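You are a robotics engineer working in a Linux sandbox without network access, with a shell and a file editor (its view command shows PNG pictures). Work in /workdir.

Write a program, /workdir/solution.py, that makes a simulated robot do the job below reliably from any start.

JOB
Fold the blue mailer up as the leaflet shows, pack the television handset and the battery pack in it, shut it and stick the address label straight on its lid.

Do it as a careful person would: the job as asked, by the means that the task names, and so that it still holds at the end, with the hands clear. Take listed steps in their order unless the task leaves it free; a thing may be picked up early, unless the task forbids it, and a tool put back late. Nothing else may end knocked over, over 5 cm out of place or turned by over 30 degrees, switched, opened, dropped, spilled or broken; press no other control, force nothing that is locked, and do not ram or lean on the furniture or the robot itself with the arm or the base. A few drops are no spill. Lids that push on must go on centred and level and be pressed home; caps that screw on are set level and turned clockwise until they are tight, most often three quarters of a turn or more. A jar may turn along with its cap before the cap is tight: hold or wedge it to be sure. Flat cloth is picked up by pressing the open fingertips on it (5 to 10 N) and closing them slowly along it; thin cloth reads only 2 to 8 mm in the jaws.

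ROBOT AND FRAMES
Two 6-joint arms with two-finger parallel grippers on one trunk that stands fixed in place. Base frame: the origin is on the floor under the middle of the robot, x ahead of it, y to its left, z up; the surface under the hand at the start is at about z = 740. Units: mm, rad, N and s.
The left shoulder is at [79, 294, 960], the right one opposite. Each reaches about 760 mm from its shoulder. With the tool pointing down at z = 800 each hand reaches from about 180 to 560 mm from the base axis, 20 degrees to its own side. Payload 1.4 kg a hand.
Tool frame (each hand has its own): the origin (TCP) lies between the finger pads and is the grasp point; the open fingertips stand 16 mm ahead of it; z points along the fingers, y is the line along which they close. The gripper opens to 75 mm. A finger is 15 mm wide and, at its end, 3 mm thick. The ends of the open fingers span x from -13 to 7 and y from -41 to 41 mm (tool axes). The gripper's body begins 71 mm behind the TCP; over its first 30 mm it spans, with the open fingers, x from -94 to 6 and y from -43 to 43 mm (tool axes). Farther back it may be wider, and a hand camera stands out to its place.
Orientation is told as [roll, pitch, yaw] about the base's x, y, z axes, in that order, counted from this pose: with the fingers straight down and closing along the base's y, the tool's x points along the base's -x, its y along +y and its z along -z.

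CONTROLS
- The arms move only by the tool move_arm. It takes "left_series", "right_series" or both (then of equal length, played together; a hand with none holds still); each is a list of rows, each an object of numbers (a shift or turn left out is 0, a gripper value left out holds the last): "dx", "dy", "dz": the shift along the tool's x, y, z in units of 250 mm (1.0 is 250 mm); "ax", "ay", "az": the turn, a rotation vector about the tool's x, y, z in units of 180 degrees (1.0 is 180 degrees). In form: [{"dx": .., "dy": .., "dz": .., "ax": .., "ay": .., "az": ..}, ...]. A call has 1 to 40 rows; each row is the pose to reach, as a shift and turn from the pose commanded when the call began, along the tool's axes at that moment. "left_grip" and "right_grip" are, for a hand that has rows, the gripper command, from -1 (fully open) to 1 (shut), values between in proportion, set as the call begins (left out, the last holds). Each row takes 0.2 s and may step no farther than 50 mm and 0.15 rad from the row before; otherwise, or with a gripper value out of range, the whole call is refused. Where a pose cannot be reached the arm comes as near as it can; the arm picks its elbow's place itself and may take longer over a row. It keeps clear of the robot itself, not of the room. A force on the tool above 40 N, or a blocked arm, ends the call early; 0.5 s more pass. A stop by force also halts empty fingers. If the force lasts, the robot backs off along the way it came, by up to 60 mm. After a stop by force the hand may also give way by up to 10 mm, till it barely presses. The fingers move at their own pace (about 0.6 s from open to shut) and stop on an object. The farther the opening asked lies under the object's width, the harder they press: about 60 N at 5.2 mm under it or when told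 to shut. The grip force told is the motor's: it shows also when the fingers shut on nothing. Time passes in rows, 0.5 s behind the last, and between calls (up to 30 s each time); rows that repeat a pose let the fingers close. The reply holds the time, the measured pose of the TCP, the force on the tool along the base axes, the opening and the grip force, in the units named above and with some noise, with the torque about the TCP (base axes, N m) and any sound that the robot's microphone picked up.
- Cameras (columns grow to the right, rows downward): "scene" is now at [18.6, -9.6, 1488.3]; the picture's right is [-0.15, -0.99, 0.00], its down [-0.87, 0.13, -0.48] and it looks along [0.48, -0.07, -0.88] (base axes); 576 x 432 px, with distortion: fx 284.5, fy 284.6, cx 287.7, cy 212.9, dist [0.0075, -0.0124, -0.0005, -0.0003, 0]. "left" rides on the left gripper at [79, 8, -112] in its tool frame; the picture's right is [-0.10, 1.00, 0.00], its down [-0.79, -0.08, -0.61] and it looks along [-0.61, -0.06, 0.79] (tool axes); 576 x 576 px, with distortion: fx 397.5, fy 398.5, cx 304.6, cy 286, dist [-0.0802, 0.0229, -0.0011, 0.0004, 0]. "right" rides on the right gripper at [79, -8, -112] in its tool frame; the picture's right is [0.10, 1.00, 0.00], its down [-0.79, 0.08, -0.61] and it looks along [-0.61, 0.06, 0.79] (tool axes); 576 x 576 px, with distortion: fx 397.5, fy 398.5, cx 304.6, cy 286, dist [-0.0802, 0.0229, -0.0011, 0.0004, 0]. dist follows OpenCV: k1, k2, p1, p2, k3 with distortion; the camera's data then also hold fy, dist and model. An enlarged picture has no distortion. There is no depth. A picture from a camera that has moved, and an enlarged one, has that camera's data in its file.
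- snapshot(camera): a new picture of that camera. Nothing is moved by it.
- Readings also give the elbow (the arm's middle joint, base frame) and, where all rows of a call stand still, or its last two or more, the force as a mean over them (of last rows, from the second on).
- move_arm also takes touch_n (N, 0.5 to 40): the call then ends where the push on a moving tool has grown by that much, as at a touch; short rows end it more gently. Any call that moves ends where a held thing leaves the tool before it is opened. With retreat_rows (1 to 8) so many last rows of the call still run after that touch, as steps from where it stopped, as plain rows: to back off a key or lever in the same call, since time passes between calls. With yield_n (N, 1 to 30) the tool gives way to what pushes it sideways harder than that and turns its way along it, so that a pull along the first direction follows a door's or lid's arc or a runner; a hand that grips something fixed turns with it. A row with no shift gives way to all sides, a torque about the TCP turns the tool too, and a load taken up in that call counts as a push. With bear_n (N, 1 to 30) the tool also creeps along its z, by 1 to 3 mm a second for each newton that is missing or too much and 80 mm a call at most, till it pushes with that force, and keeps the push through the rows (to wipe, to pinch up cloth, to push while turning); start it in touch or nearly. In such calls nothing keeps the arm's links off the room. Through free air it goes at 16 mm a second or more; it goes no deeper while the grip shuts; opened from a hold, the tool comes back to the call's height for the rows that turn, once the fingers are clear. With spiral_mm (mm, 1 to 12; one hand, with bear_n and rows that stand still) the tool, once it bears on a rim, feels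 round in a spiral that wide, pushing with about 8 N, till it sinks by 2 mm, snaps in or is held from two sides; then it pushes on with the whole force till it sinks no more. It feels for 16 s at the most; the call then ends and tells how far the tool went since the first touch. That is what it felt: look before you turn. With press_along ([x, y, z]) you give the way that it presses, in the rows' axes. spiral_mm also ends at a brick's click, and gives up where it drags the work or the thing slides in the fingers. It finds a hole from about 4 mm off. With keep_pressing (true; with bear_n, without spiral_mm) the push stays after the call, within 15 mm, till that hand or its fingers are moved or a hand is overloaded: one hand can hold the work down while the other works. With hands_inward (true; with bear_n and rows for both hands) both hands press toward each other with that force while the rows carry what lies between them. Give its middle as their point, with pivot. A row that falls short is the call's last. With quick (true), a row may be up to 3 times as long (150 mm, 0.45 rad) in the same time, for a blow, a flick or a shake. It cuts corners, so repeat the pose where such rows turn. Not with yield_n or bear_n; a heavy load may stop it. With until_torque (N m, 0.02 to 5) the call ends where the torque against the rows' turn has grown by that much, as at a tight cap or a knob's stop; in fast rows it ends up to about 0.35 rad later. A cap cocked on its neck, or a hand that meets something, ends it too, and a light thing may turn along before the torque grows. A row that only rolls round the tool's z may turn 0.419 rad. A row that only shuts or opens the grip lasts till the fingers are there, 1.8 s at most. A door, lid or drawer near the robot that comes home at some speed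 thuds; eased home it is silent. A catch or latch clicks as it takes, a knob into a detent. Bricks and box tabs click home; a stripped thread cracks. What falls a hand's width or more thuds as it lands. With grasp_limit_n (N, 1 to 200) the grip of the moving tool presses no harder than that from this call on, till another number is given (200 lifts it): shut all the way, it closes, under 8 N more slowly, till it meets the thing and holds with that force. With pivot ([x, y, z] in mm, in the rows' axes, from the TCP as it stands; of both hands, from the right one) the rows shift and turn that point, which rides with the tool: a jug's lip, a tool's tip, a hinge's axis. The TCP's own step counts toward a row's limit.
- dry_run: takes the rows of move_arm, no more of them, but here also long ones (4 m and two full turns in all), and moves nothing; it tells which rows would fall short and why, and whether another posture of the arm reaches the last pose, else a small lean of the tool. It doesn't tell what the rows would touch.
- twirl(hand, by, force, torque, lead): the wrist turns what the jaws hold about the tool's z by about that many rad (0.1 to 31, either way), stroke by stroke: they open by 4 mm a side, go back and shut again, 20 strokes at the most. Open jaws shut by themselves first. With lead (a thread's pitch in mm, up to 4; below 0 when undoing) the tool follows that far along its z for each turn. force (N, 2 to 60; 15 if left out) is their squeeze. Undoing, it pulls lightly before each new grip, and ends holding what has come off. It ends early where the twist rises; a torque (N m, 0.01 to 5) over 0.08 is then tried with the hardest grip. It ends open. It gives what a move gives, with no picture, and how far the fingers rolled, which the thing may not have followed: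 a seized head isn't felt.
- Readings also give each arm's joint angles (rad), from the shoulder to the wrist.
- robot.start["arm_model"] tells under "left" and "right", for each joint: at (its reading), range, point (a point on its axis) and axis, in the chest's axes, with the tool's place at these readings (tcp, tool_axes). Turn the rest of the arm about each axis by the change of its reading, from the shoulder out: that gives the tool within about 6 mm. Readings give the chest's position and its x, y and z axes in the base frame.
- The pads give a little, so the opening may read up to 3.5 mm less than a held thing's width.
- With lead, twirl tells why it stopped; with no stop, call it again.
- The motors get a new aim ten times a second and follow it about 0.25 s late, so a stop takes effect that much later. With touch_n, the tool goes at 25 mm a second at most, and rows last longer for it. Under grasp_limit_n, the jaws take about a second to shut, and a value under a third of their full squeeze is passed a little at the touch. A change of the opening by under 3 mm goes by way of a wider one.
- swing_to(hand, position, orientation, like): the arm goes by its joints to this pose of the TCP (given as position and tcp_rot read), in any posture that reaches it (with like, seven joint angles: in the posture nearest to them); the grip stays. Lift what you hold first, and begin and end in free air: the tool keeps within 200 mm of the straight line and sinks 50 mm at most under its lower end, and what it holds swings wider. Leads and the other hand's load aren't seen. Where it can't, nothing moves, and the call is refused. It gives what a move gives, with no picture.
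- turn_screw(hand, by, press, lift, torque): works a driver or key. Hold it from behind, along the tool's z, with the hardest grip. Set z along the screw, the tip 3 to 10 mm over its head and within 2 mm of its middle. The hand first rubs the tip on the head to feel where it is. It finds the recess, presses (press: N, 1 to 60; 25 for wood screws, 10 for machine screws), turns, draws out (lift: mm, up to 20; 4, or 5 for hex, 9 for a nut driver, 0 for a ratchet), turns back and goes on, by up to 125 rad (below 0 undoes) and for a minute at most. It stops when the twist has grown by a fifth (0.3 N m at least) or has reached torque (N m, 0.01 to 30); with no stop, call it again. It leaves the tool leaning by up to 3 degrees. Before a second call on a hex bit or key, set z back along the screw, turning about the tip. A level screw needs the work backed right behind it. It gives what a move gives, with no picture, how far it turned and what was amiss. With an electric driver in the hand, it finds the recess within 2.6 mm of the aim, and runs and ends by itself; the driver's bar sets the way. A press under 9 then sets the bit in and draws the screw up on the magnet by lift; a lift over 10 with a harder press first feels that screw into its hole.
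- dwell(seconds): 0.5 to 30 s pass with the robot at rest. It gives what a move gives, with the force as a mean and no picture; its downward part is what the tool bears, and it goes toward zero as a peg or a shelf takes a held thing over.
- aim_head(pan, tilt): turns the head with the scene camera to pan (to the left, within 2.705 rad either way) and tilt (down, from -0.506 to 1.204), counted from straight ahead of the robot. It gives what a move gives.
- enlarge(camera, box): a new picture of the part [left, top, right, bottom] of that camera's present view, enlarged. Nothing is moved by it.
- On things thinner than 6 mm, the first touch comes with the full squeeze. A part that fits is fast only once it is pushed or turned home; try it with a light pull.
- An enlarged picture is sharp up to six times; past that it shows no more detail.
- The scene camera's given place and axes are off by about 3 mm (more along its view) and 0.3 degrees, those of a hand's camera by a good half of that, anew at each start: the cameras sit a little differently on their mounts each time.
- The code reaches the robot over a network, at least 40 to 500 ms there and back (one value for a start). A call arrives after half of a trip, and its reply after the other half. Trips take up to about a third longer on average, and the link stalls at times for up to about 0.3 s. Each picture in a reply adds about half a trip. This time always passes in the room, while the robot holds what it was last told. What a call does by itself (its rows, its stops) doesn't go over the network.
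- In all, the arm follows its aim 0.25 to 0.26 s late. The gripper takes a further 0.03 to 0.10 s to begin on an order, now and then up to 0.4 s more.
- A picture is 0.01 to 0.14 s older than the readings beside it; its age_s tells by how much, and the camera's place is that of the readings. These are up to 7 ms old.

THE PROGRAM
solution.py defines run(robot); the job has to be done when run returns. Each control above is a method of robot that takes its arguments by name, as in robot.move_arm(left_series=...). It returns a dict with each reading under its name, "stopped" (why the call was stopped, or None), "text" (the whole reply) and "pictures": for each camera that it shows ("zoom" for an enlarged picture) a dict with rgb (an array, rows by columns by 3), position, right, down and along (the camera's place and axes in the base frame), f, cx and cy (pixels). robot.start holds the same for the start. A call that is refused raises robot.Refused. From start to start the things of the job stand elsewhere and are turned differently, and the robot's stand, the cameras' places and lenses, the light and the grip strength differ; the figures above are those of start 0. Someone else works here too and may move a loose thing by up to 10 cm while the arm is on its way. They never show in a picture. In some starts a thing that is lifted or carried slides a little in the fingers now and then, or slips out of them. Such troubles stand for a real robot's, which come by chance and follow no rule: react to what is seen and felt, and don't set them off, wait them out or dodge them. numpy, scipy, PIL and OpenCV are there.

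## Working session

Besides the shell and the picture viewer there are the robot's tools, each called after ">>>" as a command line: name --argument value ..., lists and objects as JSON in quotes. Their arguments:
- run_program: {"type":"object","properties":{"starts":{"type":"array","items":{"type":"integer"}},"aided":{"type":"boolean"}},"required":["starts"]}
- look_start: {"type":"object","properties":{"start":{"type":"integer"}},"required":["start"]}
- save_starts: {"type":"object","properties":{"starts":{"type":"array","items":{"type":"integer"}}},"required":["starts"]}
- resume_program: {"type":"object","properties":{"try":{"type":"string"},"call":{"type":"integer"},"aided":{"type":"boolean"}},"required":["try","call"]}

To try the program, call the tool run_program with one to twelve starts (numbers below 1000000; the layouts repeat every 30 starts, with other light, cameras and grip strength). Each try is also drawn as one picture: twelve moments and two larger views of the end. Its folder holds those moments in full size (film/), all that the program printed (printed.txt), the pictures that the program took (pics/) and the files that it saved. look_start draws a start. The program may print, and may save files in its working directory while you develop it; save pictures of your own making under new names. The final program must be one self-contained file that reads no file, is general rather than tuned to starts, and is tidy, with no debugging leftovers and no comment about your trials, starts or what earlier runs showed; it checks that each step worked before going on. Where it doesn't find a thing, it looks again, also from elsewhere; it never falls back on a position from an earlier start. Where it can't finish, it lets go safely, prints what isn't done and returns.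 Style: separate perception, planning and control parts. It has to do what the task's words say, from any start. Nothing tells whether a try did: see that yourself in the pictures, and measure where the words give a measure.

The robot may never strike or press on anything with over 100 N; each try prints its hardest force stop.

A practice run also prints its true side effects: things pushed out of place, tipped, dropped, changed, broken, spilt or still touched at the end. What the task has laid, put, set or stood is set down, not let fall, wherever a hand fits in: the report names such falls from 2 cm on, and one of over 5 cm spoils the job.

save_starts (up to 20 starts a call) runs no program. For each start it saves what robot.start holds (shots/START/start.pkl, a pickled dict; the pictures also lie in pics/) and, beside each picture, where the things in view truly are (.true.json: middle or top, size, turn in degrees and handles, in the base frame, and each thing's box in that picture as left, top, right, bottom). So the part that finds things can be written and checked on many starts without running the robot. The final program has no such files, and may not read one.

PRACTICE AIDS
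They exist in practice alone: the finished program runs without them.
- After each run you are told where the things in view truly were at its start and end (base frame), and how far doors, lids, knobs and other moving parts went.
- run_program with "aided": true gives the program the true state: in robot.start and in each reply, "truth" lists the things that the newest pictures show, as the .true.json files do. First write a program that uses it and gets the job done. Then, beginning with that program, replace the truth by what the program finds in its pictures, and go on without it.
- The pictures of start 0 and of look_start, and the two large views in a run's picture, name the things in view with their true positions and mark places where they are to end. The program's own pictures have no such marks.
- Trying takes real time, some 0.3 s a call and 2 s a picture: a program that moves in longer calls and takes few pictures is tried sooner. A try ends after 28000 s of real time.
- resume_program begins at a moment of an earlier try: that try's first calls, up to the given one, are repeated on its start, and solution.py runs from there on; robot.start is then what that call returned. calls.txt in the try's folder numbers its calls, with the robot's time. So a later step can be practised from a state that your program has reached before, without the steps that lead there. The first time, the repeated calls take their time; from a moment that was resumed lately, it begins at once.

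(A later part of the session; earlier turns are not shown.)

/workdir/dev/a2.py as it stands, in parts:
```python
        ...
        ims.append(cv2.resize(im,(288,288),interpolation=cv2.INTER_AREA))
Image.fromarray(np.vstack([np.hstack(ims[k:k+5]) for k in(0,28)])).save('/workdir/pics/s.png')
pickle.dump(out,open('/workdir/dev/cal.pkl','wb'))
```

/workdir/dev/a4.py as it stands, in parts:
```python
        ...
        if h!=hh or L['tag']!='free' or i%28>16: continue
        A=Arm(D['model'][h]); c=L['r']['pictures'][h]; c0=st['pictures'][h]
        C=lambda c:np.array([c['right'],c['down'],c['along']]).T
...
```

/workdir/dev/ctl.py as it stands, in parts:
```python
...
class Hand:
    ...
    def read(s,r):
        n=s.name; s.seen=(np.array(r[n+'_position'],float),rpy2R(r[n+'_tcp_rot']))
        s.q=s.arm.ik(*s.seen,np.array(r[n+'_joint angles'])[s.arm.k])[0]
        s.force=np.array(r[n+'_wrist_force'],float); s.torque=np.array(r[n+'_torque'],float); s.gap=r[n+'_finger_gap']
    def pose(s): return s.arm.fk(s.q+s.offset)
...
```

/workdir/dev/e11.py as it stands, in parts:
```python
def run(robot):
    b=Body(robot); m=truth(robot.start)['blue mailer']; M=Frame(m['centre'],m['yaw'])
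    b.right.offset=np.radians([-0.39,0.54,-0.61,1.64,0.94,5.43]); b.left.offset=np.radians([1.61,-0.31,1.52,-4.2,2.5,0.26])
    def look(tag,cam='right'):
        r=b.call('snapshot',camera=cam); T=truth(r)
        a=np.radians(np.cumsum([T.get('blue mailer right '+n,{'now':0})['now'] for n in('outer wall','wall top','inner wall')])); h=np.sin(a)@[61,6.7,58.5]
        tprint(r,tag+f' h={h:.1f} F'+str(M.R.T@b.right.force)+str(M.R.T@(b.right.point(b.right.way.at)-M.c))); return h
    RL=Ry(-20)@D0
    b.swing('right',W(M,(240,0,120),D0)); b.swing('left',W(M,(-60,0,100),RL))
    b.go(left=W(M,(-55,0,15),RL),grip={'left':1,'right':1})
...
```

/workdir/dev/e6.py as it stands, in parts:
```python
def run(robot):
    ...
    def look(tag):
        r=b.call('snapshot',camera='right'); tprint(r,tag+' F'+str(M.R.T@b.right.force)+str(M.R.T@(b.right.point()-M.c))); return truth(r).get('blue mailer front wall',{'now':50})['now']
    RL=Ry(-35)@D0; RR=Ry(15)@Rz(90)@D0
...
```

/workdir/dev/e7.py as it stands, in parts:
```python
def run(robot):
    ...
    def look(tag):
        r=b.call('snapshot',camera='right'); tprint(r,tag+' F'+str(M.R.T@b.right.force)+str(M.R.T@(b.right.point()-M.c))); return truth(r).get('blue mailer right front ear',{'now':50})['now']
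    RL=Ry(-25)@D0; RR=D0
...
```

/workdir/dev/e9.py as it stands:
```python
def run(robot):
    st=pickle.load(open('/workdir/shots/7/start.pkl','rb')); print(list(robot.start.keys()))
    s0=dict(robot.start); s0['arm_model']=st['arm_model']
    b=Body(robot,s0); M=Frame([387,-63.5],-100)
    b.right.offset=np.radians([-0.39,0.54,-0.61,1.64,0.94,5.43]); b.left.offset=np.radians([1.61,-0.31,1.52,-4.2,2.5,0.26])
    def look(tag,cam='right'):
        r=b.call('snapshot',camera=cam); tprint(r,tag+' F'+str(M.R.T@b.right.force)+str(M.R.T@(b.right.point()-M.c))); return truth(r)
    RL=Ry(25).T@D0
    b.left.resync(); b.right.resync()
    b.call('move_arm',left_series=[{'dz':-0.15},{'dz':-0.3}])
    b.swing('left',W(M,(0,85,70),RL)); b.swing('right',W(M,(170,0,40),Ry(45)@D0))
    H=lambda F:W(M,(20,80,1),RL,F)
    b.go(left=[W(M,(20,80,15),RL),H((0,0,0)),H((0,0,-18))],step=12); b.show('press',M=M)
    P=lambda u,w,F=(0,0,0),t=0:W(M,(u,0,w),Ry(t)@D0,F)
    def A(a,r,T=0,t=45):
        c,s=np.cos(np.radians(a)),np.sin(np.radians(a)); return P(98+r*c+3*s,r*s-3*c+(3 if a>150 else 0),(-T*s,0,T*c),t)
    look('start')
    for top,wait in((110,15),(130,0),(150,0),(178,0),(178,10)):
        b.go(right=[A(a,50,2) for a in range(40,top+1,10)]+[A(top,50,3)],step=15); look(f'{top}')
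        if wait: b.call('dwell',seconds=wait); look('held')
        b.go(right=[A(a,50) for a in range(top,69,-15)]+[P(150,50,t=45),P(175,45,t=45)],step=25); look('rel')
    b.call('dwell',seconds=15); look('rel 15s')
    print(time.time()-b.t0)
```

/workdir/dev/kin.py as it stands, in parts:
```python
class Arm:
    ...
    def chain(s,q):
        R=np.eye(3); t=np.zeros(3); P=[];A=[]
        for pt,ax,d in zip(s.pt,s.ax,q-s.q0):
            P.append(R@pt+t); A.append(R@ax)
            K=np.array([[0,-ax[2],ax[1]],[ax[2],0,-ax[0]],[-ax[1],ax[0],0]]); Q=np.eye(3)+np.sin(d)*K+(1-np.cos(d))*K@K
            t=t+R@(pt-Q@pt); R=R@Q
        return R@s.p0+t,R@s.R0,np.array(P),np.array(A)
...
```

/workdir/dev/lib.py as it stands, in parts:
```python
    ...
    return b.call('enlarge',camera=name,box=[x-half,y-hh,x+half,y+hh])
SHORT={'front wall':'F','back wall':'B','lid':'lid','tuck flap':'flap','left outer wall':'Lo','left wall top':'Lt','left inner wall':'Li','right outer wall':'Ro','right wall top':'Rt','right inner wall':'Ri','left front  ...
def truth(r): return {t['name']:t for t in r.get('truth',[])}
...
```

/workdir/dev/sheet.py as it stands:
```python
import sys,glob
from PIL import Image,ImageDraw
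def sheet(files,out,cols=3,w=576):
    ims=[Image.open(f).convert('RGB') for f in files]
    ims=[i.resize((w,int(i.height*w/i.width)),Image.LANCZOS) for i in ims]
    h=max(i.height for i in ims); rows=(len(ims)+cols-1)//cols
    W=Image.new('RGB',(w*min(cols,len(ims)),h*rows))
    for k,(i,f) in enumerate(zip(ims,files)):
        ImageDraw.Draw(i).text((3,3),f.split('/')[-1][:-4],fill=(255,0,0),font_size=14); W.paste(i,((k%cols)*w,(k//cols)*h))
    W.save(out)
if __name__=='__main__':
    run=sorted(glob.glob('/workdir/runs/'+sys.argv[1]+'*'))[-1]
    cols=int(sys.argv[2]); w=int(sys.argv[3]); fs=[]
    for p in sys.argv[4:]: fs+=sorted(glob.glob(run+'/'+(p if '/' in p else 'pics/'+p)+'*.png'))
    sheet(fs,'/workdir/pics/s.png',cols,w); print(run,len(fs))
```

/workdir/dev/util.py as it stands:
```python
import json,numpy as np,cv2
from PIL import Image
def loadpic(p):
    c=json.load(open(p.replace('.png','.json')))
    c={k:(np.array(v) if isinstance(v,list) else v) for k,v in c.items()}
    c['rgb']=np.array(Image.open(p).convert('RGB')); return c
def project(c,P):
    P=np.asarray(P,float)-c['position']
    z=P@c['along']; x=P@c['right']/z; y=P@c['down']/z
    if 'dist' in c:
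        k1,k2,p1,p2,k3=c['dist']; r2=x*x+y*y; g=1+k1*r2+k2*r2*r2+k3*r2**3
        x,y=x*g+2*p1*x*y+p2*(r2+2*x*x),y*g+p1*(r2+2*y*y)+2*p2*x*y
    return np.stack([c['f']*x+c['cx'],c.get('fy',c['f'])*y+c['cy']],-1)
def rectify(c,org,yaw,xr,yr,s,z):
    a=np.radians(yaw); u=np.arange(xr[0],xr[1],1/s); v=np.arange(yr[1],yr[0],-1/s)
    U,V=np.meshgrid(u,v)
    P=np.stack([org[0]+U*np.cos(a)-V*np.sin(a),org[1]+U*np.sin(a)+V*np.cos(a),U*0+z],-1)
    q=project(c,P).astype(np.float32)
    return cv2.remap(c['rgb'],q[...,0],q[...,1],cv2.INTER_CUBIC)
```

```bash
cd /workdir; cat > dev/a5.py <<'E'
exec(open('/workdir/dev/util.py').read())
ims=[]
for s in range(20):
    c=loadpic(f'/workdir/shots/{s}/pics/000_scene.png')
    im=rectify(c,(0,0),-90,(-700,700),(50,950),0.28,740)
    P=lambda x,y:(int((700-y)*0.28),int((950-x)*0.28))
    for x in(200,400,600,800): cv2.line(im,P(x,700),P(x,-700),(255,255,0),1)
    for y in(-400,-200,0,200,400): cv2.line(im,P(50,y),P(950,y),(255,255,0),1)
    cv2.putText(im,str(s),(3,18),0,0.7,(255,0,0),2); ims.append(im[:252,:392])
Image.fromarray(np.vstack([np.hstack(ims[k:k+4]) for k in range(0,20,4)])).save('/workdir/pics/s.png')
for s in range(20):
    T={t['name']:t for f in('scene','left','right') for t in json.load(open(f'/workdir/shots/{s}/pics/000_{f}.true.json'))['things']}
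    print(s,*[f"{n[:6]} {T[n]['centre'][:2]} {T[n]['yaw']}" for n in('blue mailer','television handset','battery pack','address label') if n in T],[n for n in T if not n.startswith(('blue','tele','batt','addr'))])
E
python3 dev/a5.py
```

```text
0 blue m [384.0, -11.0] -67.0 televi [396.0, 305.0] 27.0 batter [649.0, 237.0] 107.0 addres [371.0, -361.0] -59.0 []
1 blue m [341.0, -84.0] -100.0 televi [296.0, 227.0] 150.0 batter [430.0, 250.0] -5.0 addres [335.0, -378.0] -108.0 []
2 blue m [455.0, -18.0] -78.0 televi [390.0, 417.0] -121.0 batter [581.0, 280.0] 14.0 addres [475.0, -355.0] -59.0 []
3 blue m [293.0, -43.0] -99.0 televi [328.0, 278.0] 74.0 batter [427.0, 212.0] -49.0 addres [296.0, -366.0] -75.0 []
4 blue m [416.0, -128.0] 134.0 televi [252.0, 123.0] -55.0 batter [431.0, 110.0] 4.0 addres [372.0, -452.0] -86.0 []
5 blue m [468.0, -110.0] -124.0 televi [547.0, 149.0] 46.0 batter [434.0, 173.0] 87.0 addres [402.0, -470.0] -95.0 []
6 blue m [367.0, 11.0] -106.0 televi [347.0, 368.0] 106.0 batter [528.0, 411.0] -6.0 addres [429.0, -281.0] -106.0 []
7 blue m [387.0, -64.0] -100.0 televi [358.0, 300.0] 136.0 batter [279.0, 124.0] 176.0 addres [358.0, -464.0] -115.0 []
8 blue m [360.0, 8.0] -119.0 televi [320.0, 468.0] 167.0 batter [576.0, 234.0] -147.0 addres [361.0, -296.0] -107.0 []
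9 blue m [277.0, -177.0] -111.0 televi [372.0, 304.0] -107.0 batter [513.0, 99.0] 63.0 addres [348.0, -474.0] -86.0 []
10 blue m [383.0, -67.0] -113.0 televi [292.0, 161.0] 113.0 batter [402.0, 254.0] 79.0 addres [412.0, -429.0] -83.0 []
11 blue m [263.0, -158.0] -75.0 televi [308.0, 177.0] -165.0 batter [457.0, 99.0] -8.0 addres [383.0, -522.0] -57.0 []
12 blue m [344.0, 1.0] -120.0 televi [392.0, 389.0] -19.0 batter [561.0, 272.0] 100.0 addres [346.0, -385.0] -78.0 []
13 blue m [435.0, 5.0] -38.0 televi [407.0, 414.0] 82.0 batter [373.0, 268.0] 160.0 addres [413.0, -287.0] -89.0 ['label feeder']
14 blue m [372.0, -99.0] -68.0 televi [350.0, 249.0] -118.0 batter [458.0, 133.0] -131.0 addres [327.0, -414.0] -104.0 ['label feeder']
15 blue m [424.0, -19.0] -68.0 televi [454.0, 353.0] 38.0 batter [337.0, 358.0] -22.0 addres [425.0, -375.0] -100.0 []
16 blue m [440.0, -68.0] -9.0 televi [487.0, 359.0] -2.0 batter [279.0, 207.0] -132.0 addres [357.0, -322.0] -121.0 ['label feeder']
17 blue m [448.0, -77.0] 113.0 televi [393.0, 498.0] 137.0 batter [385.0, 361.0] -93.0 addres [388.0, -365.0] -69.0 []
18 blue m [432.0, -78.0] 38.0 televi [426.0, 359.0] -77.0 batter [645.0, 282.0] 160.0 addres [480.0, -360.0] -54.0 []
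19 blue m [344.0, -33.0] -100.0 televi [586.0, 404.0] -23.0 batter [577.0, 236.0] 178.0 addres [426.0, -299.0] -80.0 []
```

View /workdir/pics/s.png

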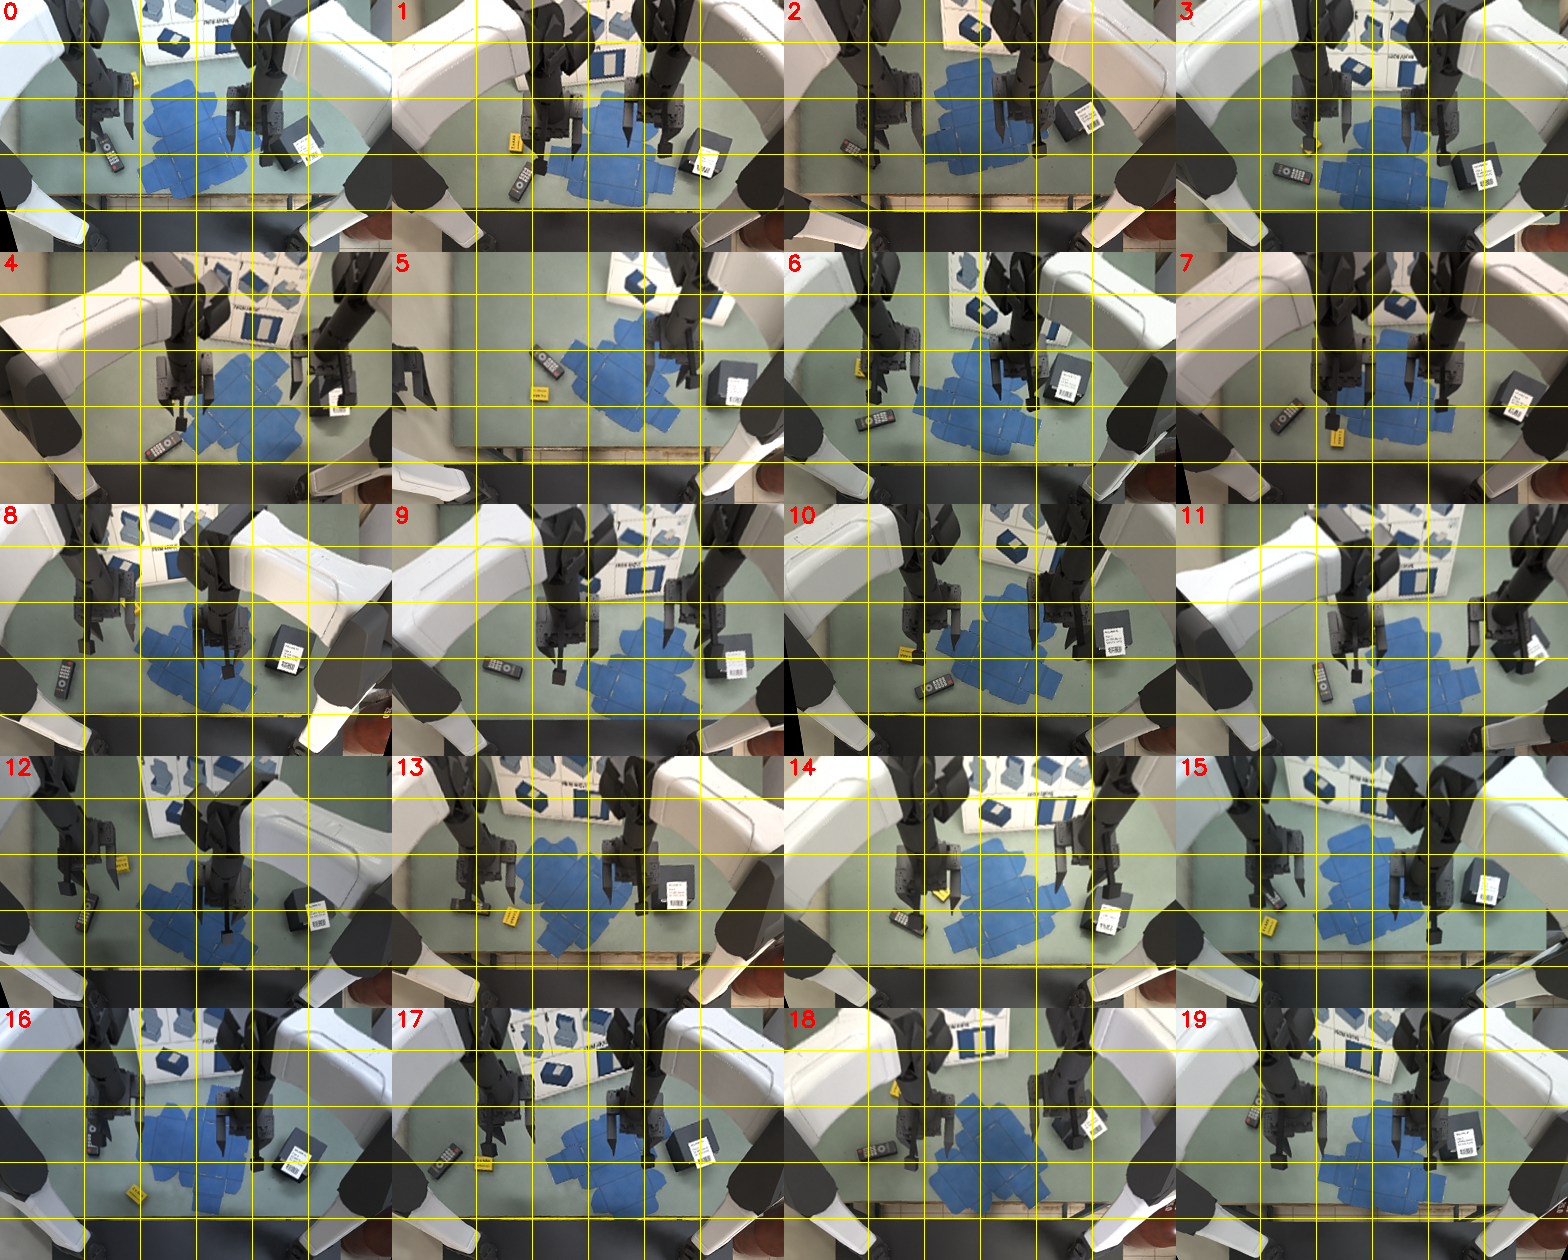

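```bash
cd /workdir; python3 -m pip list 2>/dev/null | head -40; ls -la --time-style=full-iso runs/008_start2 runs/008_start7 runs/007_start2| cut -c30-; python3 - <<'E'
for f in('lib','kin'): exec(open(f'/workdir/dev/{f}.py').read())
st=pickle.load(open('shots/7/start.pkl','rb'))
for h in('right',):
    A=Arm(st['arm_model'][h]); p,R,P,ax=A.chain(A.q0); print(np.degrees(A.q0),np.degrees(A.lim).T); print(P); print((P-p)@R); print(ax@R)
E
```

```text
4096 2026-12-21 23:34:14.798284730 +0000 .
4096 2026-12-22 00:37:19.202039744 +0000 ..
 720 1970-01-01 00:00:00.000000000 +0000 calls.txt
4096 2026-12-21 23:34:14.746284728 +0000 film
4439 1970-01-01 00:00:00.000000000 +0000 film.png
4096 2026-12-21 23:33:46.880372860 +0000 pics
1207 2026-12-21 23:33:46.906283979 +0000 printed.txt
6354 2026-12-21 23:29:49.854076906 +0000 solution.py



 4096 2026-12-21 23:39:39.074293464 +0000 .
 4096 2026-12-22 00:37:19.202039744 +0000 ..
 2326 1970-01-01 00:00:00.000000000 +0000 calls.txt
 4096 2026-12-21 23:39:39.002293462 +0000 film
57543 1970-01-01 00:00:00.000000000 +0000 film.png
55012 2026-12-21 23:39:27.658293157 +0000 log.pkl
 4096 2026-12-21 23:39:24.590982611 +0000 pics
 2076 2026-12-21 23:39:24.630293075 +0000 printed.txt
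 7806 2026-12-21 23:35:19.757741967 +0000 solution.py



 4096 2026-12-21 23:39:36.610293398 +0000 .
 4096 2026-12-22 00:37:19.202039744 +0000 ..
 2327 1970-01-01 00:00:00.000000000 +0000 calls.txt
 4096 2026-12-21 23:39:36.546293396 +0000 film
75619 1970-01-01 00:00:00.000000000 +0000 film.png
53933 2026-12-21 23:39:25.334293094 +0000 log.pkl
 4096 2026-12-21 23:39:22.234911277 +0000 pics
 1992 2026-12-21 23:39:22.262293011 +0000 printed.txt
 7806 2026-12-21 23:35:20.312067621 +0000 solution.py
[29.8 13.3 95.  71.4 89.6 29.5] [[-148.  -88.    2.  -88.    2. -118.]
 [ 173.  118.  175.   88.  178.  118.]]
[[  60.  -300.   919.1]
 [  77.3 -290.   960. ]
 [ 129.8 -260.  1217. ]
 [ 348.  -134.9 1197.3]
 [ 382.7 -115.1 1123.5]
 [ 348.5 -134.4 1088. ]]
[[ 245.6 -165.7   35.9]
 [ 228.2 -155.4   -4.9]
 [ 175.1 -123.3 -261.5]
 [ -43.7    0.5 -240.3]
 [ -78.3   19.5 -166.3]
 [ -44.    -0.  -131. ]]
[[-0.   0.  -1. ]
 [ 0.5  0.9  0. ]
 [ 0.5  0.9  0. ]
 [ 0.5  0.9  0. ]
 [ 0.9 -0.5 -0. ]
 [-0.  -0.   1. ]]
```

```bash
cd /workdir; python3 -c "
import importlib
for m in ('matplotlib','mujoco','numba','sklearn','skimage','torch','pyflakes','black'):
    print(m, importlib.util.find_spec(m) is not None)
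" 2>&1 | tail -9; python3 -c "
import importlib.util as u
print([m for m in ('matplotlib','mujoco','numba','sklearn','skimage','torch','pyflakes','black') if u.find_spec(m)])"; which gcc g++; python3 --version; python3 -c "import scipy,cv2,numpy;print(scipy.__version__,cv2.__version__,numpy.__version__)"; ls runs/008_start7/pics | head -8;  python3 dev/sheet.py 020 3 520 'film/0[3-8]*'
```

```text
Traceback (most recent call last):
  File "<string>", line 4, in <module>
    print(m, importlib.util.find_spec(m) is not None)
             ^^^^^^^^^^^^^^
AttributeError: module 'importlib' has no attribute 'util'
['mujoco']
Python 3.13.15
1.16.1 4.12.0 2.3.5
000_left.json
000_left.png
000_right.json
000_right.png
000_scene.json
000_scene.png
005_right.json
005_right.png
/workdir/runs/020_start7 6which: no gcc in (/usr/local/sbin:/usr/local/bin:/usr/sbin:/usr/bin:/sbin:/bin)
which: no g++ in (/usr/local/sbin:/usr/local/bin:/usr/sbin:/usr/bin:/sbin:/bin)
```

View /workdir/pics/s.png

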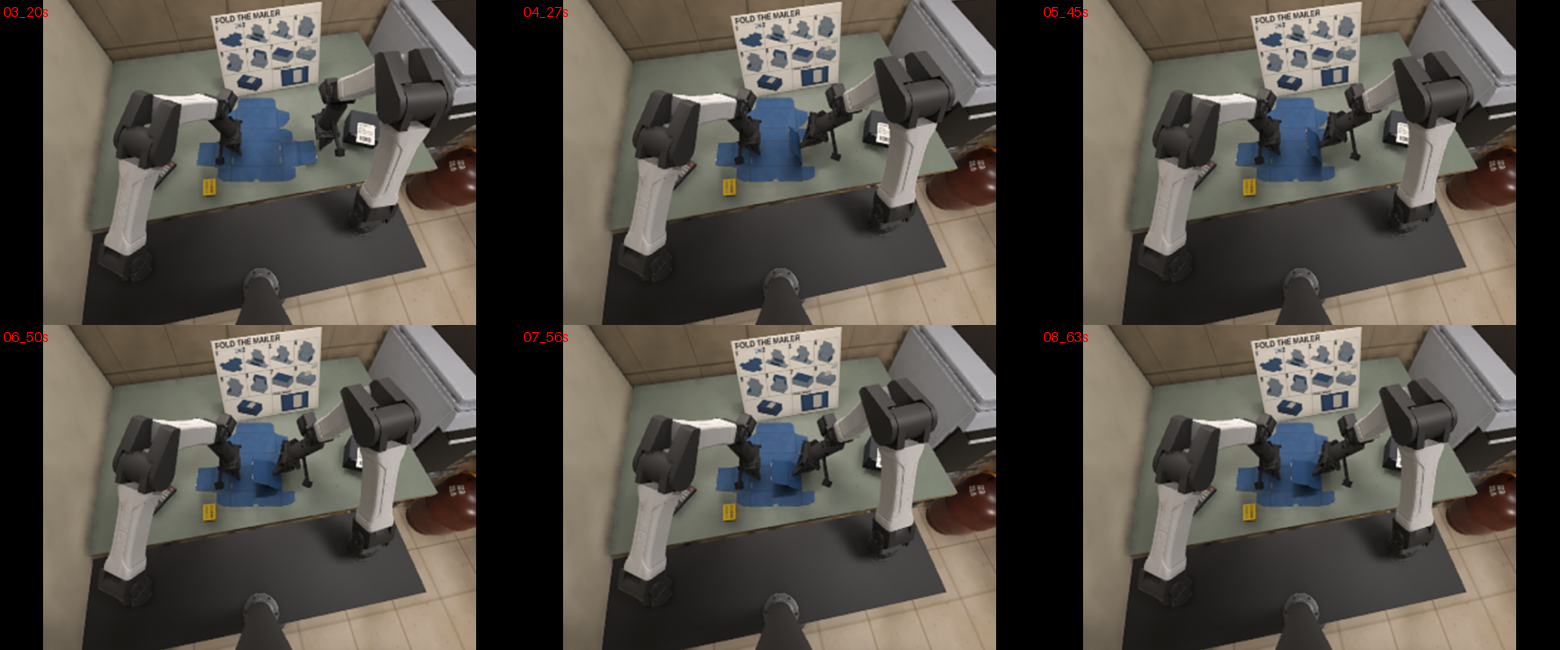

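```bash
mkdir -p /workdir/src; cd /workdir; cat > src/a_geometry.py <<'E'
"""Fold the blue mailer, pack the handset and the battery pack, shut it and label it.

Lengths are in mm, forces in N and angles in degrees unless a name says otherwise.
The mailer's frame has u along its long side (to the right when the lid points away
from the robot), v toward the lid and w up from the table.
"""
from collections import namedtuple
from dataclasses import dataclass, field, replace

import cv2
import numpy as np
from scipy import ndimage, sparse
from scipy.optimize import least_squares
from scipy.sparse.csgraph import dijkstra
from scipy.spatial.transform import Rotation


class Setback(Exception):
    """A step did not work; it may be tried again."""


# ======================================================================================
# Geometry: frames, the mailer's panels and the arms
# ======================================================================================

TABLE = 740.0
CARD = 2.2
LEFT, RIGHT = -1, 1
SIDES = (RIGHT, LEFT)
HAND_NAME = {LEFT: "left", RIGHT: "right"}
U, V, UP = np.eye(3)
TOOL_DOWN = np.diag([-1.0, 1.0, -1.0])


def vec(*values):
    return np.array(values, float)


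def unit(v):
    return v / np.linalg.norm(v, axis=-1, keepdims=True)


def rotation(rotvec):
    """Rotation matrix of a rotation vector in rad."""
    angle = np.sqrt(np.dot(rotvec, rotvec))
    if angle < 1e-12:
        return np.eye(3)
    x, y, z = np.asarray(rotvec) / angle
    cross = np.array([[0, -z, y], [z, 0, -x], [-y, x, 0]])
    return np.eye(3) + np.sin(angle) * cross + (1 - np.cos(angle)) * cross @ cross


def rotvec(matrix):
    return Rotation.from_matrix(matrix).as_rotvec()


def turn(axis, degrees):
    return rotation(np.radians(degrees) * axis)


def cos(degrees):
    return np.cos(np.radians(degrees))


def sin(degrees):
    return np.sin(np.radians(degrees))


def wrap(degrees, period=360.0):
    return (degrees + period / 2) % period - period / 2


@dataclass
class Place:
    """Where a thing lies on the table."""
    x: float
    y: float
    yaw: float

    @property
    def axes(self):
        return turn(UP, self.yaw)

    @property
    def origin(self):
        return vec(self.x, self.y, TABLE)

    def world(self, points):
        return np.asarray(points, float) @ self.axes.T + self.origin

    def local(self, points):
        return (points - self.origin) @ self.axes

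    def distance(self, other):
        return np.hypot(self.x - other.x, self.y - other.y)


Panel = namedtuple("Panel", "parent hinge axis outline")


def _panels():
    """The blank's panels, parents first, with their outlines as it lies flat."""
    panels = {}

    def add(name, parent, hinge, axis, outline):
        flat = np.array([(u, v, CARD / 2) for u, v in outline], float)
        if np.cross(flat, np.roll(flat, -1, 0))[:, 2].sum() < 0:
            flat = flat[::-1]
        panels[name] = Panel(parent, vec(*hinge, CARD / 2), axis, flat)

    def across(half):
        return half + [(-u, v) for u, v in half[::-1]]

    def along(side, half):
        return [(side * u, v) for u, v in half + [(u, -v) for u, v in half[::-1]]]

    add("base", None, (0, 0), U, across([(98.3, -54), (98.3, 54)]))
    add("front", "base", (0, -54), -U, across([(95, -54), (95, -114.5), (10.3, -114.5)]))
    add("back", "base", (0, 54), U, across([(95, 54), (95, 115.2)]))
    add("lid", "back", (0, 115.2), U, across([(87, 115.2), (87, 220)]))
    corner = [(62 + 20 * cos(a), 253.3 + 20 * sin(a)) for a in (0, 30, 60, 90)]
    add("flap", "lid", (0, 220), U, across([(82, 220)] + corner))
    ear = [(95, 56.8), (141.5, 56.8), (144.2, 59.5), (144.2, 97), (119.5, 110.5), (95, 112.3)]
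    wing = [(87, 117.3), (97, 119.5), (107, 124.5), (117, 133), (126, 143.5), (133, 153.5),
            (138.5, 163), (138.5, 194), (87, 211.5)]
    for s in SIDES:
        add(("front ear", s), "front", (95 * s, 0), -s * V, [(s * u, -v) for u, v in ear])
        add(("back ear", s), "back", (95 * s, 0), -s * V, [(s * u, v) for u, v in ear])
        add(("wing", s), "lid", (87 * s, 0), -s * V, [(s * u, v) for u, v in wing])
        add(("outer", s), "base", (98.3 * s, 0), -s * V, along(s, [(98.3, 55), (159.3, 55)]))
        add(("top", s), ("outer", s), (159.3 * s, 0), -s * V, along(s, [(159.3, 52), (166, 51.6)]))
        add(("inner", s), ("top", s), (166 * s, 0), -s * V, along(s, [(166, 51.6), (224.5, 48.3)]))
    return panels


PANELS = _panels()


def panel_frames(angles):
    """For each panel the rotation and shift that take its flat points to the folded ones."""
    frames = {"base": (np.eye(3), np.zeros(3))}
    for name, panel in PANELS.items():
        if panel.parent is not None:
            axes, shift = frames[panel.parent]
            fold = turn(panel.axis, angles.get(name, 0.0))
            frames[name] = axes @ fold, shift + axes @ (panel.hinge - fold @ panel.hinge)
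    return frames


def folded(angles, name, point):
    """Where a point (u, v, w) of the flat blank, on the given panel, is after folding."""
    axes, shift = panel_frames(angles)[name]
    return axes @ np.asarray(point, float) + shift


class Arm:
    """Kinematics of one arm's six moving joints (rad), from the robot's own model."""
    MOVING = [0, 1, 3, 4, 5, 6]

    def __init__(self, model, chest):
        self.home = np.array(model["at"])[self.MOVING]
        self.low, self.high = np.array(model["range"])[self.MOVING].T
        self.points = np.array(model["point"])[self.MOVING] + chest
        self.axes = unit(np.array(model["axis"])[self.MOVING])
        self.tcp = np.array(model["tcp"]) + chest
        self.tool = Rotation.from_matrix(np.array(model["tool_axes"]).T).as_matrix()

    def chain(self, q):
        """The TCP, the tool's axes, and a point on each joint's axis with that axis."""
        total, shift, points, axes = np.eye(3), np.zeros(3), [], []
        for point, axis, angle in zip(self.points, self.axes, q - self.home):
            points.append(total @ point + shift)
            axes.append(total @ axis)
            step = rotation(axis * angle)
            shift = shift + total @ (point - step @ point)
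            total = total @ step
        return total @ self.tcp + shift, total @ self.tool, np.array(points), np.array(axes)

    def pose(self, q):
        return self.chain(q)[:2]

    def jacobian(self, q, at):
        tcp, tool, points, axes = self.chain(q)
        return np.vstack([np.cross(axes, tcp + tool @ at - points).T, axes.T])

    def solve(self, tcp, tool, q):
        """The joint angles near q that reach a pose, and what is left of the error."""
        weights = vec(1, 1, 1, 200, 200, 200)
        for _ in range(40):
            now, now_tool, points, axes = self.chain(q)
            error = np.r_[tcp - now, rotvec(tool @ now_tool.T)] * weights
            if np.abs(error).max() < 0.03:
                break
            jacobian = np.vstack([np.cross(axes, now - points).T, axes.T]) * weights[:, None]
            step = np.linalg.solve(jacobian.T @ jacobian + 25 * np.eye(6), jacobian.T @ error)
            q = np.clip(q + step * min(1, 0.5 / np.abs(step).max()), self.low, self.high)
        return q, np.abs(error).max()
E
cat > dev/sim.py <<'E'
"""My own rough physics model (from measurements) with the robot's call interface."""
import mujoco, pickle, copy, time
from scipy.spatial import ConvexHull
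def nm(k): return k if isinstance(k,str) else k[0].replace(' ','_')+('R' if k[1]>0 else 'L')
TRUTHNAME={'front':'front wall','back':'back wall','lid':'lid','flap':'tuck flap'}
for s_,w_ in((1,'right'),(-1,'left')):
    for k_,t_ in(('front ear','front ear'),('back ear','back ear'),('wing','lid wing'),('outer','outer wall'),('top','wall top'),('inner','inner wall')): TRUTHNAME[k_,s_]=w_+' '+t_
def S(a,k=1e-3): return ' '.join(f'{x*k:.6g}' for x in np.ravel(a))
def QU(R): return S(np.roll(Rotation.from_matrix(R).as_quat(),1),1)
def finger_pieces(s):
    L=[(16,-6,8,3),(0,-19.5,8,6),(-15,-32,8,8),(-36,-50,9,15),(-58,-90,10,22)]
    return [np.array([(x,s*y,z) for z,a,b,t in L[i:i+2] for x in(a,b) for y in(0,t)],float) for i in range(4)]
def cyl(c0,c1,r,n=12):
    c0,c1=np.array(c0,float),np.array(c1,float); z=unit(c1-c0); x=unit(np.cross(z,[.3,.5,.81])); y=np.cross(z,x)
    return np.array([c+r*(x*cos(a)+y*sin(a)) for c in(c0,c1) for a in np.arange(n)*360/n])
def box(lo,hi): return np.array([(x,y,z) for x in(lo[0],hi[0]) for y in(lo[1],hi[1]) for z in(lo[2],hi[2])],float)
def hand_pieces(side):
    return {'body':box((-94,-43,-90),(6,43,-60)),'motor':cyl((-44,0,-88),(-44,0,-170),35),'stick':cyl((0,0,-105),(85,-8*side,-125),7,6),
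            'cam':(box((-21,-21,-25),(21,21,2))@turn(V,-37.6).T+(79,-8*side,-112))}
class Refused(Exception): pass
class Sim:
    Refused=Refused
    def __init__(s,place,items=(),feeder=None,mu=(1.0,0.5,0.4),seed=0,kk=1.0,neg=25):
        st=pickle.load(open('/workdir/shots/7/start.pkl','rb')); s.model=st['arm_model']; s.shapes=[]; meshes=[]
        def geom(name,body,P,col,cls,mass=None):
            meshes.append(f'<mesh name="{name}" vertex="{S(P)}" inertia="convex"/>'); s.shapes.append((name,body,P,col))
            return f'<geom name="{name}" type="mesh" mesh="{name}" class="{cls}" '+(f'mass="{mass}"' if mass else '')+'/>'
        s.arms={h:Arm(s.model[h],vec(0,0,960)) for h in('left','right')}; X=''; act=''; excl=''
        for side in SIDES:
            h=HAND_NAME[side]; A=s.arms[h]; close=''
            for j in range(6):
                X+=f'<body name="{h}{j}" gravcomp="1"><joint name="{h}{j}" pos="{S(A.points[j])}" axis="{S(A.axes[j],1)}" ref="{A.home[j]}" range="{A.low[j]} {A.high[j]}" armature="{.032 if j<3 else .002}" damping="{5 if j<3 else 1.2}" frictionloss="{[.35,1.05,.95,.07,.07,.07][j]}" solimpfriction=".99 .999 .001" solreffriction=".004 1"/>'
                X+=f'<inertial pos="{S((A.points[j]+A.points[min(j+1,5)])/2)}" mass="{[.3,1.4,1,.45,.4,.3][j]}" diaginertia=".001 .001 .001"/>'; close+='</body>'
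                act+=f'<position joint="{h}{j}" kp="{80 if j<3 else 10}"/>'
                if j in(1,2): X+=geom(f'{h}_link{j}',f'{h}{j}',cyl(A.points[j],A.points[j+1],34),(225,225,225),h)
                if j==3:
                    X+=geom(f'{h}_wrist',f'{h}{j}',cyl(A.points[3]-A.axes[3]*35,A.points[3]+A.axes[3]*35,34),(70,70,70),h)
                    X+=geom(f'{h}_wrist2',f'{h}{j}',cyl(A.tcp+A.tool@(-44,0,-166)+A.axes[4]*-35,A.tcp+A.tool@(-44,0,-166)+A.axes[4]*55,33),(70,70,70),h)
            X+=f'<body name="{h}tool" pos="{S(A.tcp)}" quat="{QU(A.tool)}" gravcomp="1">'
            for n,P in hand_pieces(side).items(): X+=geom(f'{h}_{n}',h+'tool',P,(90,90,90),h,.08)
            for f in(1,-1):
                X+=f'<body name="{h}f{f}" gravcomp="1"><joint name="{h}f{f}" type="slide" axis="0 {f} 0" range="-.002 .0375" armature=".3" damping="60"/>'
                for i,P in enumerate(finger_pieces(f)): X+=geom(f'{h}_f{"+" if f>0 else "-"}{i}',f'{h}f{f}',P,(140,120,110),h,.01)
                X+='</body>'; act+=f'<position joint="{h}f{f}" kp="23000" forcerange="-60 60"/>'
            X+='</body>'+close
        def slab(out,panel,name):
            P=out.copy()
            lines=[PANELS[k] for k in PANELS if PANELS[k].parent==name]+([panel] if panel.parent else [])
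            for L in lines:
                n=np.cross(L.axis,UP); d=(P-L.hinge)@n; sg=np.sign(d.mean())
                P+=np.where(np.abs(d)<.5,sg*1.15,0)[:,None]*n
            return np.vstack([P+UP*1.1,P-UP*1.1])
        def body(k):
            p=PANELS[k]; n=nm(k); o=''
            area=abs(np.cross(p.outline,np.roll(p.outline,-1,0))[:,2].sum())/2; m=area*.5e-6
            if p.parent is None:
                o+=f'<body name="base" pos="{S(place.origin)}" quat="{QU(place.axes)}"><freejoint name="box"/>'
                parts=[((-89.5,-52.9),(89.5,52.9))]+[((min(a*93,a*97.2),-52.9),(max(a*93,a*97.2),52.9)) for a in(1,-1)]
                for i,(lo,hi) in enumerate(parts): o+=geom(f'base{i}','base',box((*lo,0),(*hi,2.2)),(60,110,190),'card',m if i==0 else 1e-4)
            else:
                d=(p.outline-p.hinge)@np.cross(p.axis,UP); on=p.outline[np.abs(d)<.5]@p.axis; K=kk*.25*(on.max()-on.min())/108
                o+=f'<body name="{n}"><joint name="{n}" pos="{S(p.hinge)}" axis="{S(p.axis,1)}" range="{np.radians(-neg)} {np.radians(140)}" stiffness="{K}" damping="{K*.03}" frictionloss="{K*.017}" armature="2e-5" solreflimit=".004 1" solimplimit=".97 .99 .001"/>'
                o+=geom(n,n,slab(p.outline,p,k),(60,110,190),'card',m)
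                if k[0]=='inner':
                    for a in(1,-1): o+=geom(f'{n}tab{a}',n,np.array([(k[1]*u,a*v,w) for u,v in((224,17),(227.3,19.5),(227.3,36.5),(224,39)) for w in(0,2.2)]),(220,220,240),'card',1e-5)
            return o+''.join(body(c) for c in PANELS if PANELS[c].parent==k)+'</body>'
        X+=body('base'); s.items=items
        for name,size,pl,mass,col in items:
            n=name.split()[0]; X+=f'<body name="{n}" pos="{S(pl.origin+UP*size[2]/2)}" quat="{QU(pl.axes)}"><freejoint/>'+geom(n,n,box(-np.array(size)/2,np.array(size)/2),col,'item',mass)+'</body>'
        X+=geom('plate','world',box((-100,-450,878),(152,450,894)),(50,50,55),'plate')
        if feeder: X+=geom('feeder','world',feeder.world(box((-60,-60,0),(60,60,75))),(40,40,50),'item')
        s.shapes.append(('table','world',box((150,-550,730),(800,550,740)),(130,150,135)))
        xml=f'''<mujoco><compiler angle="radian" autolimits="true"/><option timestep=".002" integrator="implicitfast" cone="elliptic" impratio="10"><flag multiccd="enable"/></option>
<default><geom solref=".004 1" solimp=".97 .995 .001" condim="3"/>
<default class="left"><geom contype="1" conaffinity="14" friction="{mu[0]}" priority="2"/></default><default class="right"><geom contype="2" conaffinity="13" friction="{mu[0]}" priority="2"/></default>
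<default class="card"><geom contype="4" conaffinity="7" friction="{mu[2]}"/></default><default class="item"><geom contype="4" conaffinity="7" friction=".6" priority="1"/></default><default class="plate"><geom contype="8" conaffinity="0"/></default></default>
<asset>{''.join(meshes)}</asset><worldbody><geom name="table" type="plane" pos="0 0 .74" size="2 2 1" contype="4" conaffinity="7" friction="{mu[1]}" priority="1"/>{X}</worldbody>
<equality>{''.join(f'<joint joint1="{h}f1" joint2="{h}f-1" solref=".004 1" solimp=".99 .999 .001"/>' for h in s.arms)}</equality>
<contact>{''.join(f'<exclude body1="{nm(("outer",a))}" body2="{nm(("inner",a))}"/>' for a in SIDES)}</contact><actuator>{act}</actuator></mujoco>'''
        s.m=mujoco.MjModel.from_xml_string(xml); s.d=mujoco.MjData(s.m); m=s.m
        s.jq={h:np.array([m.joint(f'{h}{j}').qposadr[0] for j in range(6)]) for h in s.arms}; s.ja={'right':np.arange(6),'left':np.arange(8,14)}
        s.keys=[k for k in PANELS if k!='base']; s.hq=np.array([m.joint(nm(k)).qposadr[0] for k in s.keys])
        s.qc={h:A.home.copy() for h,A in s.arms.items()}; s.cmd={h:A.pose(A.home) for h,A in s.arms.items()}; s.g={h:.0375 for h in s.arms}; s.gc=dict(s.g)
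        for h in s.arms:
            for f in(1,-1): s.d.qpos[m.joint(f'{h}f{f}').qposadr[0]]=.0375
        s.frames=[]; s.seen={}; s.n=0; s.rec=False; s.verbose=True; s.run(0.1,None); s.start=dict(s.reply(),arm_model=s.model)
    def save(s): return copy.deepcopy((s.d.qpos.copy(),s.d.qvel.copy(),s.m.qpos_spring.copy(),s.qc,s.cmd,s.g,s.gc,s.m.actuator_forcerange.copy()))
    def load(s,x):
        q,v,r,s.qc,s.cmd,s.g,s.gc,fr=copy.deepcopy(x); s.d.qpos[:]=q; s.d.qvel[:]=v; s.m.qpos_spring[s.hq]=r[s.hq]; s.m.actuator_forcerange[:]=fr; mujoco.mj_forward(s.m,s.d)
    def set_angles(s,A):
        for k,a in A.items(): i=s.hq[s.keys.index(k)]; s.d.qpos[i]=s.m.qpos_spring[i]=np.radians(a)
    def run(s,T,path):
        m,d=s.m,s.d; f=np.zeros(6)
        for i in range(int(round(T/.02))):
            for h in s.arms:
                if path and h in path:
                    Q=path[h]; t=np.clip((i*.02-.15)/.2,0,len(Q)-1); k=min(int(t),len(Q)-2); s.qc[h]=Q[k]+(Q[k+1]-Q[k])*(t-k)
                d.ctrl[s.ja[h]]=s.qc[h]; s.gc[h]+=np.clip(s.g[h]-s.gc[h],-.0013,.0013); d.ctrl[s.ja[h][-1]+1:s.ja[h][-1]+3]=s.gc[h]
            mujoco.mj_step(m,d,10)
            q=d.qpos[s.hq]; r=m.qpos_spring[s.hq]; y=np.radians(12)
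            r=np.maximum(r,.55*(q-y)); r=np.where(.68*(q-y)>r,r+(.68*(q-y)-r)*.02/8,r); m.qpos_spring[s.hq]=r
            if i%3==0:
                for c in range(d.ncon):
                    a,b=m.geom(d.contact.geom1[c]).name,m.geom(d.contact.geom2[c]).name
                    if b.startswith(('left','right')) and not a.startswith(('left','right')): a,b=b,a
                    if a.startswith(('left','right')):
                        mujoco.mj_contactForce(m,d,c,f); s.seen[a,b]=max(s.seen.get((a,b),0),np.linalg.norm(f[:3]))
            if s.rec and i%10==0: s.frames.append((d.time,s.n,d.qpos.copy()))
    def place(s):
        b=s.d.body('base'); R=b.xmat.reshape(3,3); return Place(*(b.xpos[:2]*1000),np.degrees(np.arctan2(R[1,0],R[0,0]))),np.degrees(np.arccos(min(1,R[2,2])))
    def angles(s): return dict(zip(s.keys,np.degrees(s.d.qpos[s.hq])))
    def reply(s):
        pl,tilt=s.place(); r={'t':round(s.d.time,1),'stopped':None,'text':'','pictures':{},'chest position':[0,0,960.]}
        r['truth']=[{'name':'blue mailer','centre':[pl.x,pl.y,741],'yaw':pl.yaw,'tilt':round(tilt)}]+[{'name':'blue mailer '+TRUTHNAME[k],'now':a} for k,a in s.angles().items()]
        for name,*_ in s.items:
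            b=s.d.body(name.split()[0]); R=b.xmat.reshape(3,3); r['truth'].append({'name':name,'centre':(b.xpos*1000).round(1).tolist(),'yaw':np.degrees(np.arctan2(R[1,0],R[0,0])),'tilt':round(np.degrees(np.arccos(min(1,R[2,2]))))})
        for h,A in s.arms.items():
            q=s.d.qpos[s.jq[h]]; p,R=A.pose(q); w=-np.linalg.solve(A.jacobian(q,np.zeros(3)).T,(s.qc[h]-q)*np.r_[[8e4]*3,[1e4]*3])
            r.update({h+'_position':p,h+'_tcp_rot':Rotation.from_matrix(R@TOOL_DOWN).as_euler('xyz'),h+'_joint angles':np.insert(q,2,0),h+'_wrist_force':w[:3],h+'_torque':w[3:]/1000,
                      h+'_finger_gap':sum(s.d.joint(f'{h}f{f}').qpos[0] for f in(1,-1))*1000,h+'_grasp_force':abs(s.d.actuator_force[s.ja[h][-1]+1])})
        return r
    def move_arm(s,left_series=None,right_series=None,left_grip=None,right_grip=None,grasp_limit_n=None,**k):
        path={}; s.n+=1
        for h,rows,g in(('left',left_series,left_grip),('right',right_series,right_grip)):
            if not rows: continue
            p0,R0=s.cmd[h]; Q=[s.qc[h]]; prev=(p0,R0); assert len(rows)<=40
            for r in rows:
                p=p0+R0@vec(*(r.get(a,0) for a in('dx','dy','dz')))*250; R=R0@rotation(vec(*(r.get(a,0) for a in('ax','ay','az')))*np.pi)
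                assert np.linalg.norm(p-prev[0])<=50 and np.linalg.norm(rotvec(R@prev[1].T))<=.15; prev=(p,R)
                q,e=s.arms[h].solve(p,R,Q[-1]); Q.append(q)
                if e>1: print('SIM falls short',h,p.round(),round(e,1))
            s.cmd[h]=prev; path[h]=Q; n=len(rows)
            if g is not None: s.g[h]=(1-g)/2*.0375-(.0026 if g==1 else 0)
            if grasp_limit_n: a=s.ja[h][-1]+1; s.m.actuator_forcerange[a:a+2]=(-min(60,grasp_limit_n),60)
        s.run(n*.2+.7,path); return s.reply()
    def dwell(s,seconds): s.n+=1; s.run(seconds,None); return s.reply()
    def snapshot(s,camera): return {'truth':s.reply()['truth'],'pictures':{},'text':'','stopped':None}
    def contacts(s):
        o={}
        for (a,b),f in s.seen.items():
            if f>.3 and not(a[:5]==b[:5]): o.setdefault(a.replace('left_','L.').replace('right_','R.'),[]).append(f'{b}:{f:.0f}')
        s.seen={}; return ' '.join(f'{a}>{",".join(v)}' for a,v in sorted(o.items()))
    def draw(s,eye,at,size=(400,300),f=520,qpos=None):
        d=s.d
        if qpos is not None: d=mujoco.MjData(s.m); d.qpos[:]=qpos; mujoco.mj_kinematics(s.m,d)
        eye=np.array(eye,float); z=unit(at-eye); x=unit(np.cross(z,UP)); C=np.array([x,np.cross(z,x),z]); Wd,H=size
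        im=np.full((H,Wd,3),245,np.uint8); Z=np.zeros((H,Wd)); ID=np.zeros((H,Wd),np.int32); gx,gy=np.meshgrid((np.arange(Wd)-Wd/2)/f,(np.arange(H)-H/2)/f); fid=0
        for name,body,P,col in s.shapes:
            if name=='plate' or 'link1' in name: continue
            b=d.body(body); Pw=P@b.xmat.reshape(3,3).T+b.xpos*1000; Pc=(Pw-eye)@C.T
            if Pc[:,2].min()<20 and name!='table': continue
            hull=ConvexHull(Pc); eqs=np.unique(hull.equations.round(4),axis=0)
            for e in eqs:
                if e[3]<=0: continue
                on=Pc[np.abs(Pc@e[:3]+e[3])<.15]
                if len(on)<3: continue
                mask=np.zeros((H,Wd),np.uint8)
                if name=='table':
                    if abs((e[:3]@C)[2])<.9: continue
                    mask[:]=1
                else: cv2.fillConvexPoly(mask,cv2.convexHull((on[:,:2]/on[:,2:]*f+(Wd/2,H/2)).round().astype(np.int32)),1)
                yy,xx=np.nonzero(mask); inv=np.clip(-(gx[yy,xx]*e[0]+gy[yy,xx]*e[1]+e[2])/e[3],0 if name=='table' else 1/on[:,2].max(),1 if name=='table' else 1/on[:,2].min()); k=inv>Z[yy,xx]; yy,xx=yy[k],xx[k]
                Z[yy,xx]=inv[k]; im[yy,xx]=np.array(col)*(.65+.35*((e[:3]@C)@unit(vec(-.3,-.4,.85)))); fid+=1; ID[yy,xx]=fid if name[:4] not in('left','righ') else hash(name)%9999+1000
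        im[(ID!=np.roll(ID,1,0))|(ID!=np.roll(ID,1,1))]//=2
        return im
E
python3 - <<'E'
import os; os.chdir('/workdir')
exec(open('src/a_geometry.py').read()); exec(open('dev/sim.py').read())
t=time.time(); s=Sim(Place(380,30,-90)); print(time.time()-t)
t=time.time(); r=s.dwell(2); print(time.time()-t, r['right_position'], s.d.ncon)
s.set_angles({'front':85,'back':85,('front ear',1):80,('back ear',1):80,('outer',1):60}); s.dwell(1)
t=time.time(); im=s.draw((-50,-350,1150),vec(380,30,820),(800,600),900); print(time.time()-t); cv2.imwrite('pics/s.png',im[...,::-1])
E
```

```text
0.09199976921081543
0.330768346786499 [ 304.7 -133.4  956.9] 62
0.6519536972045898
```

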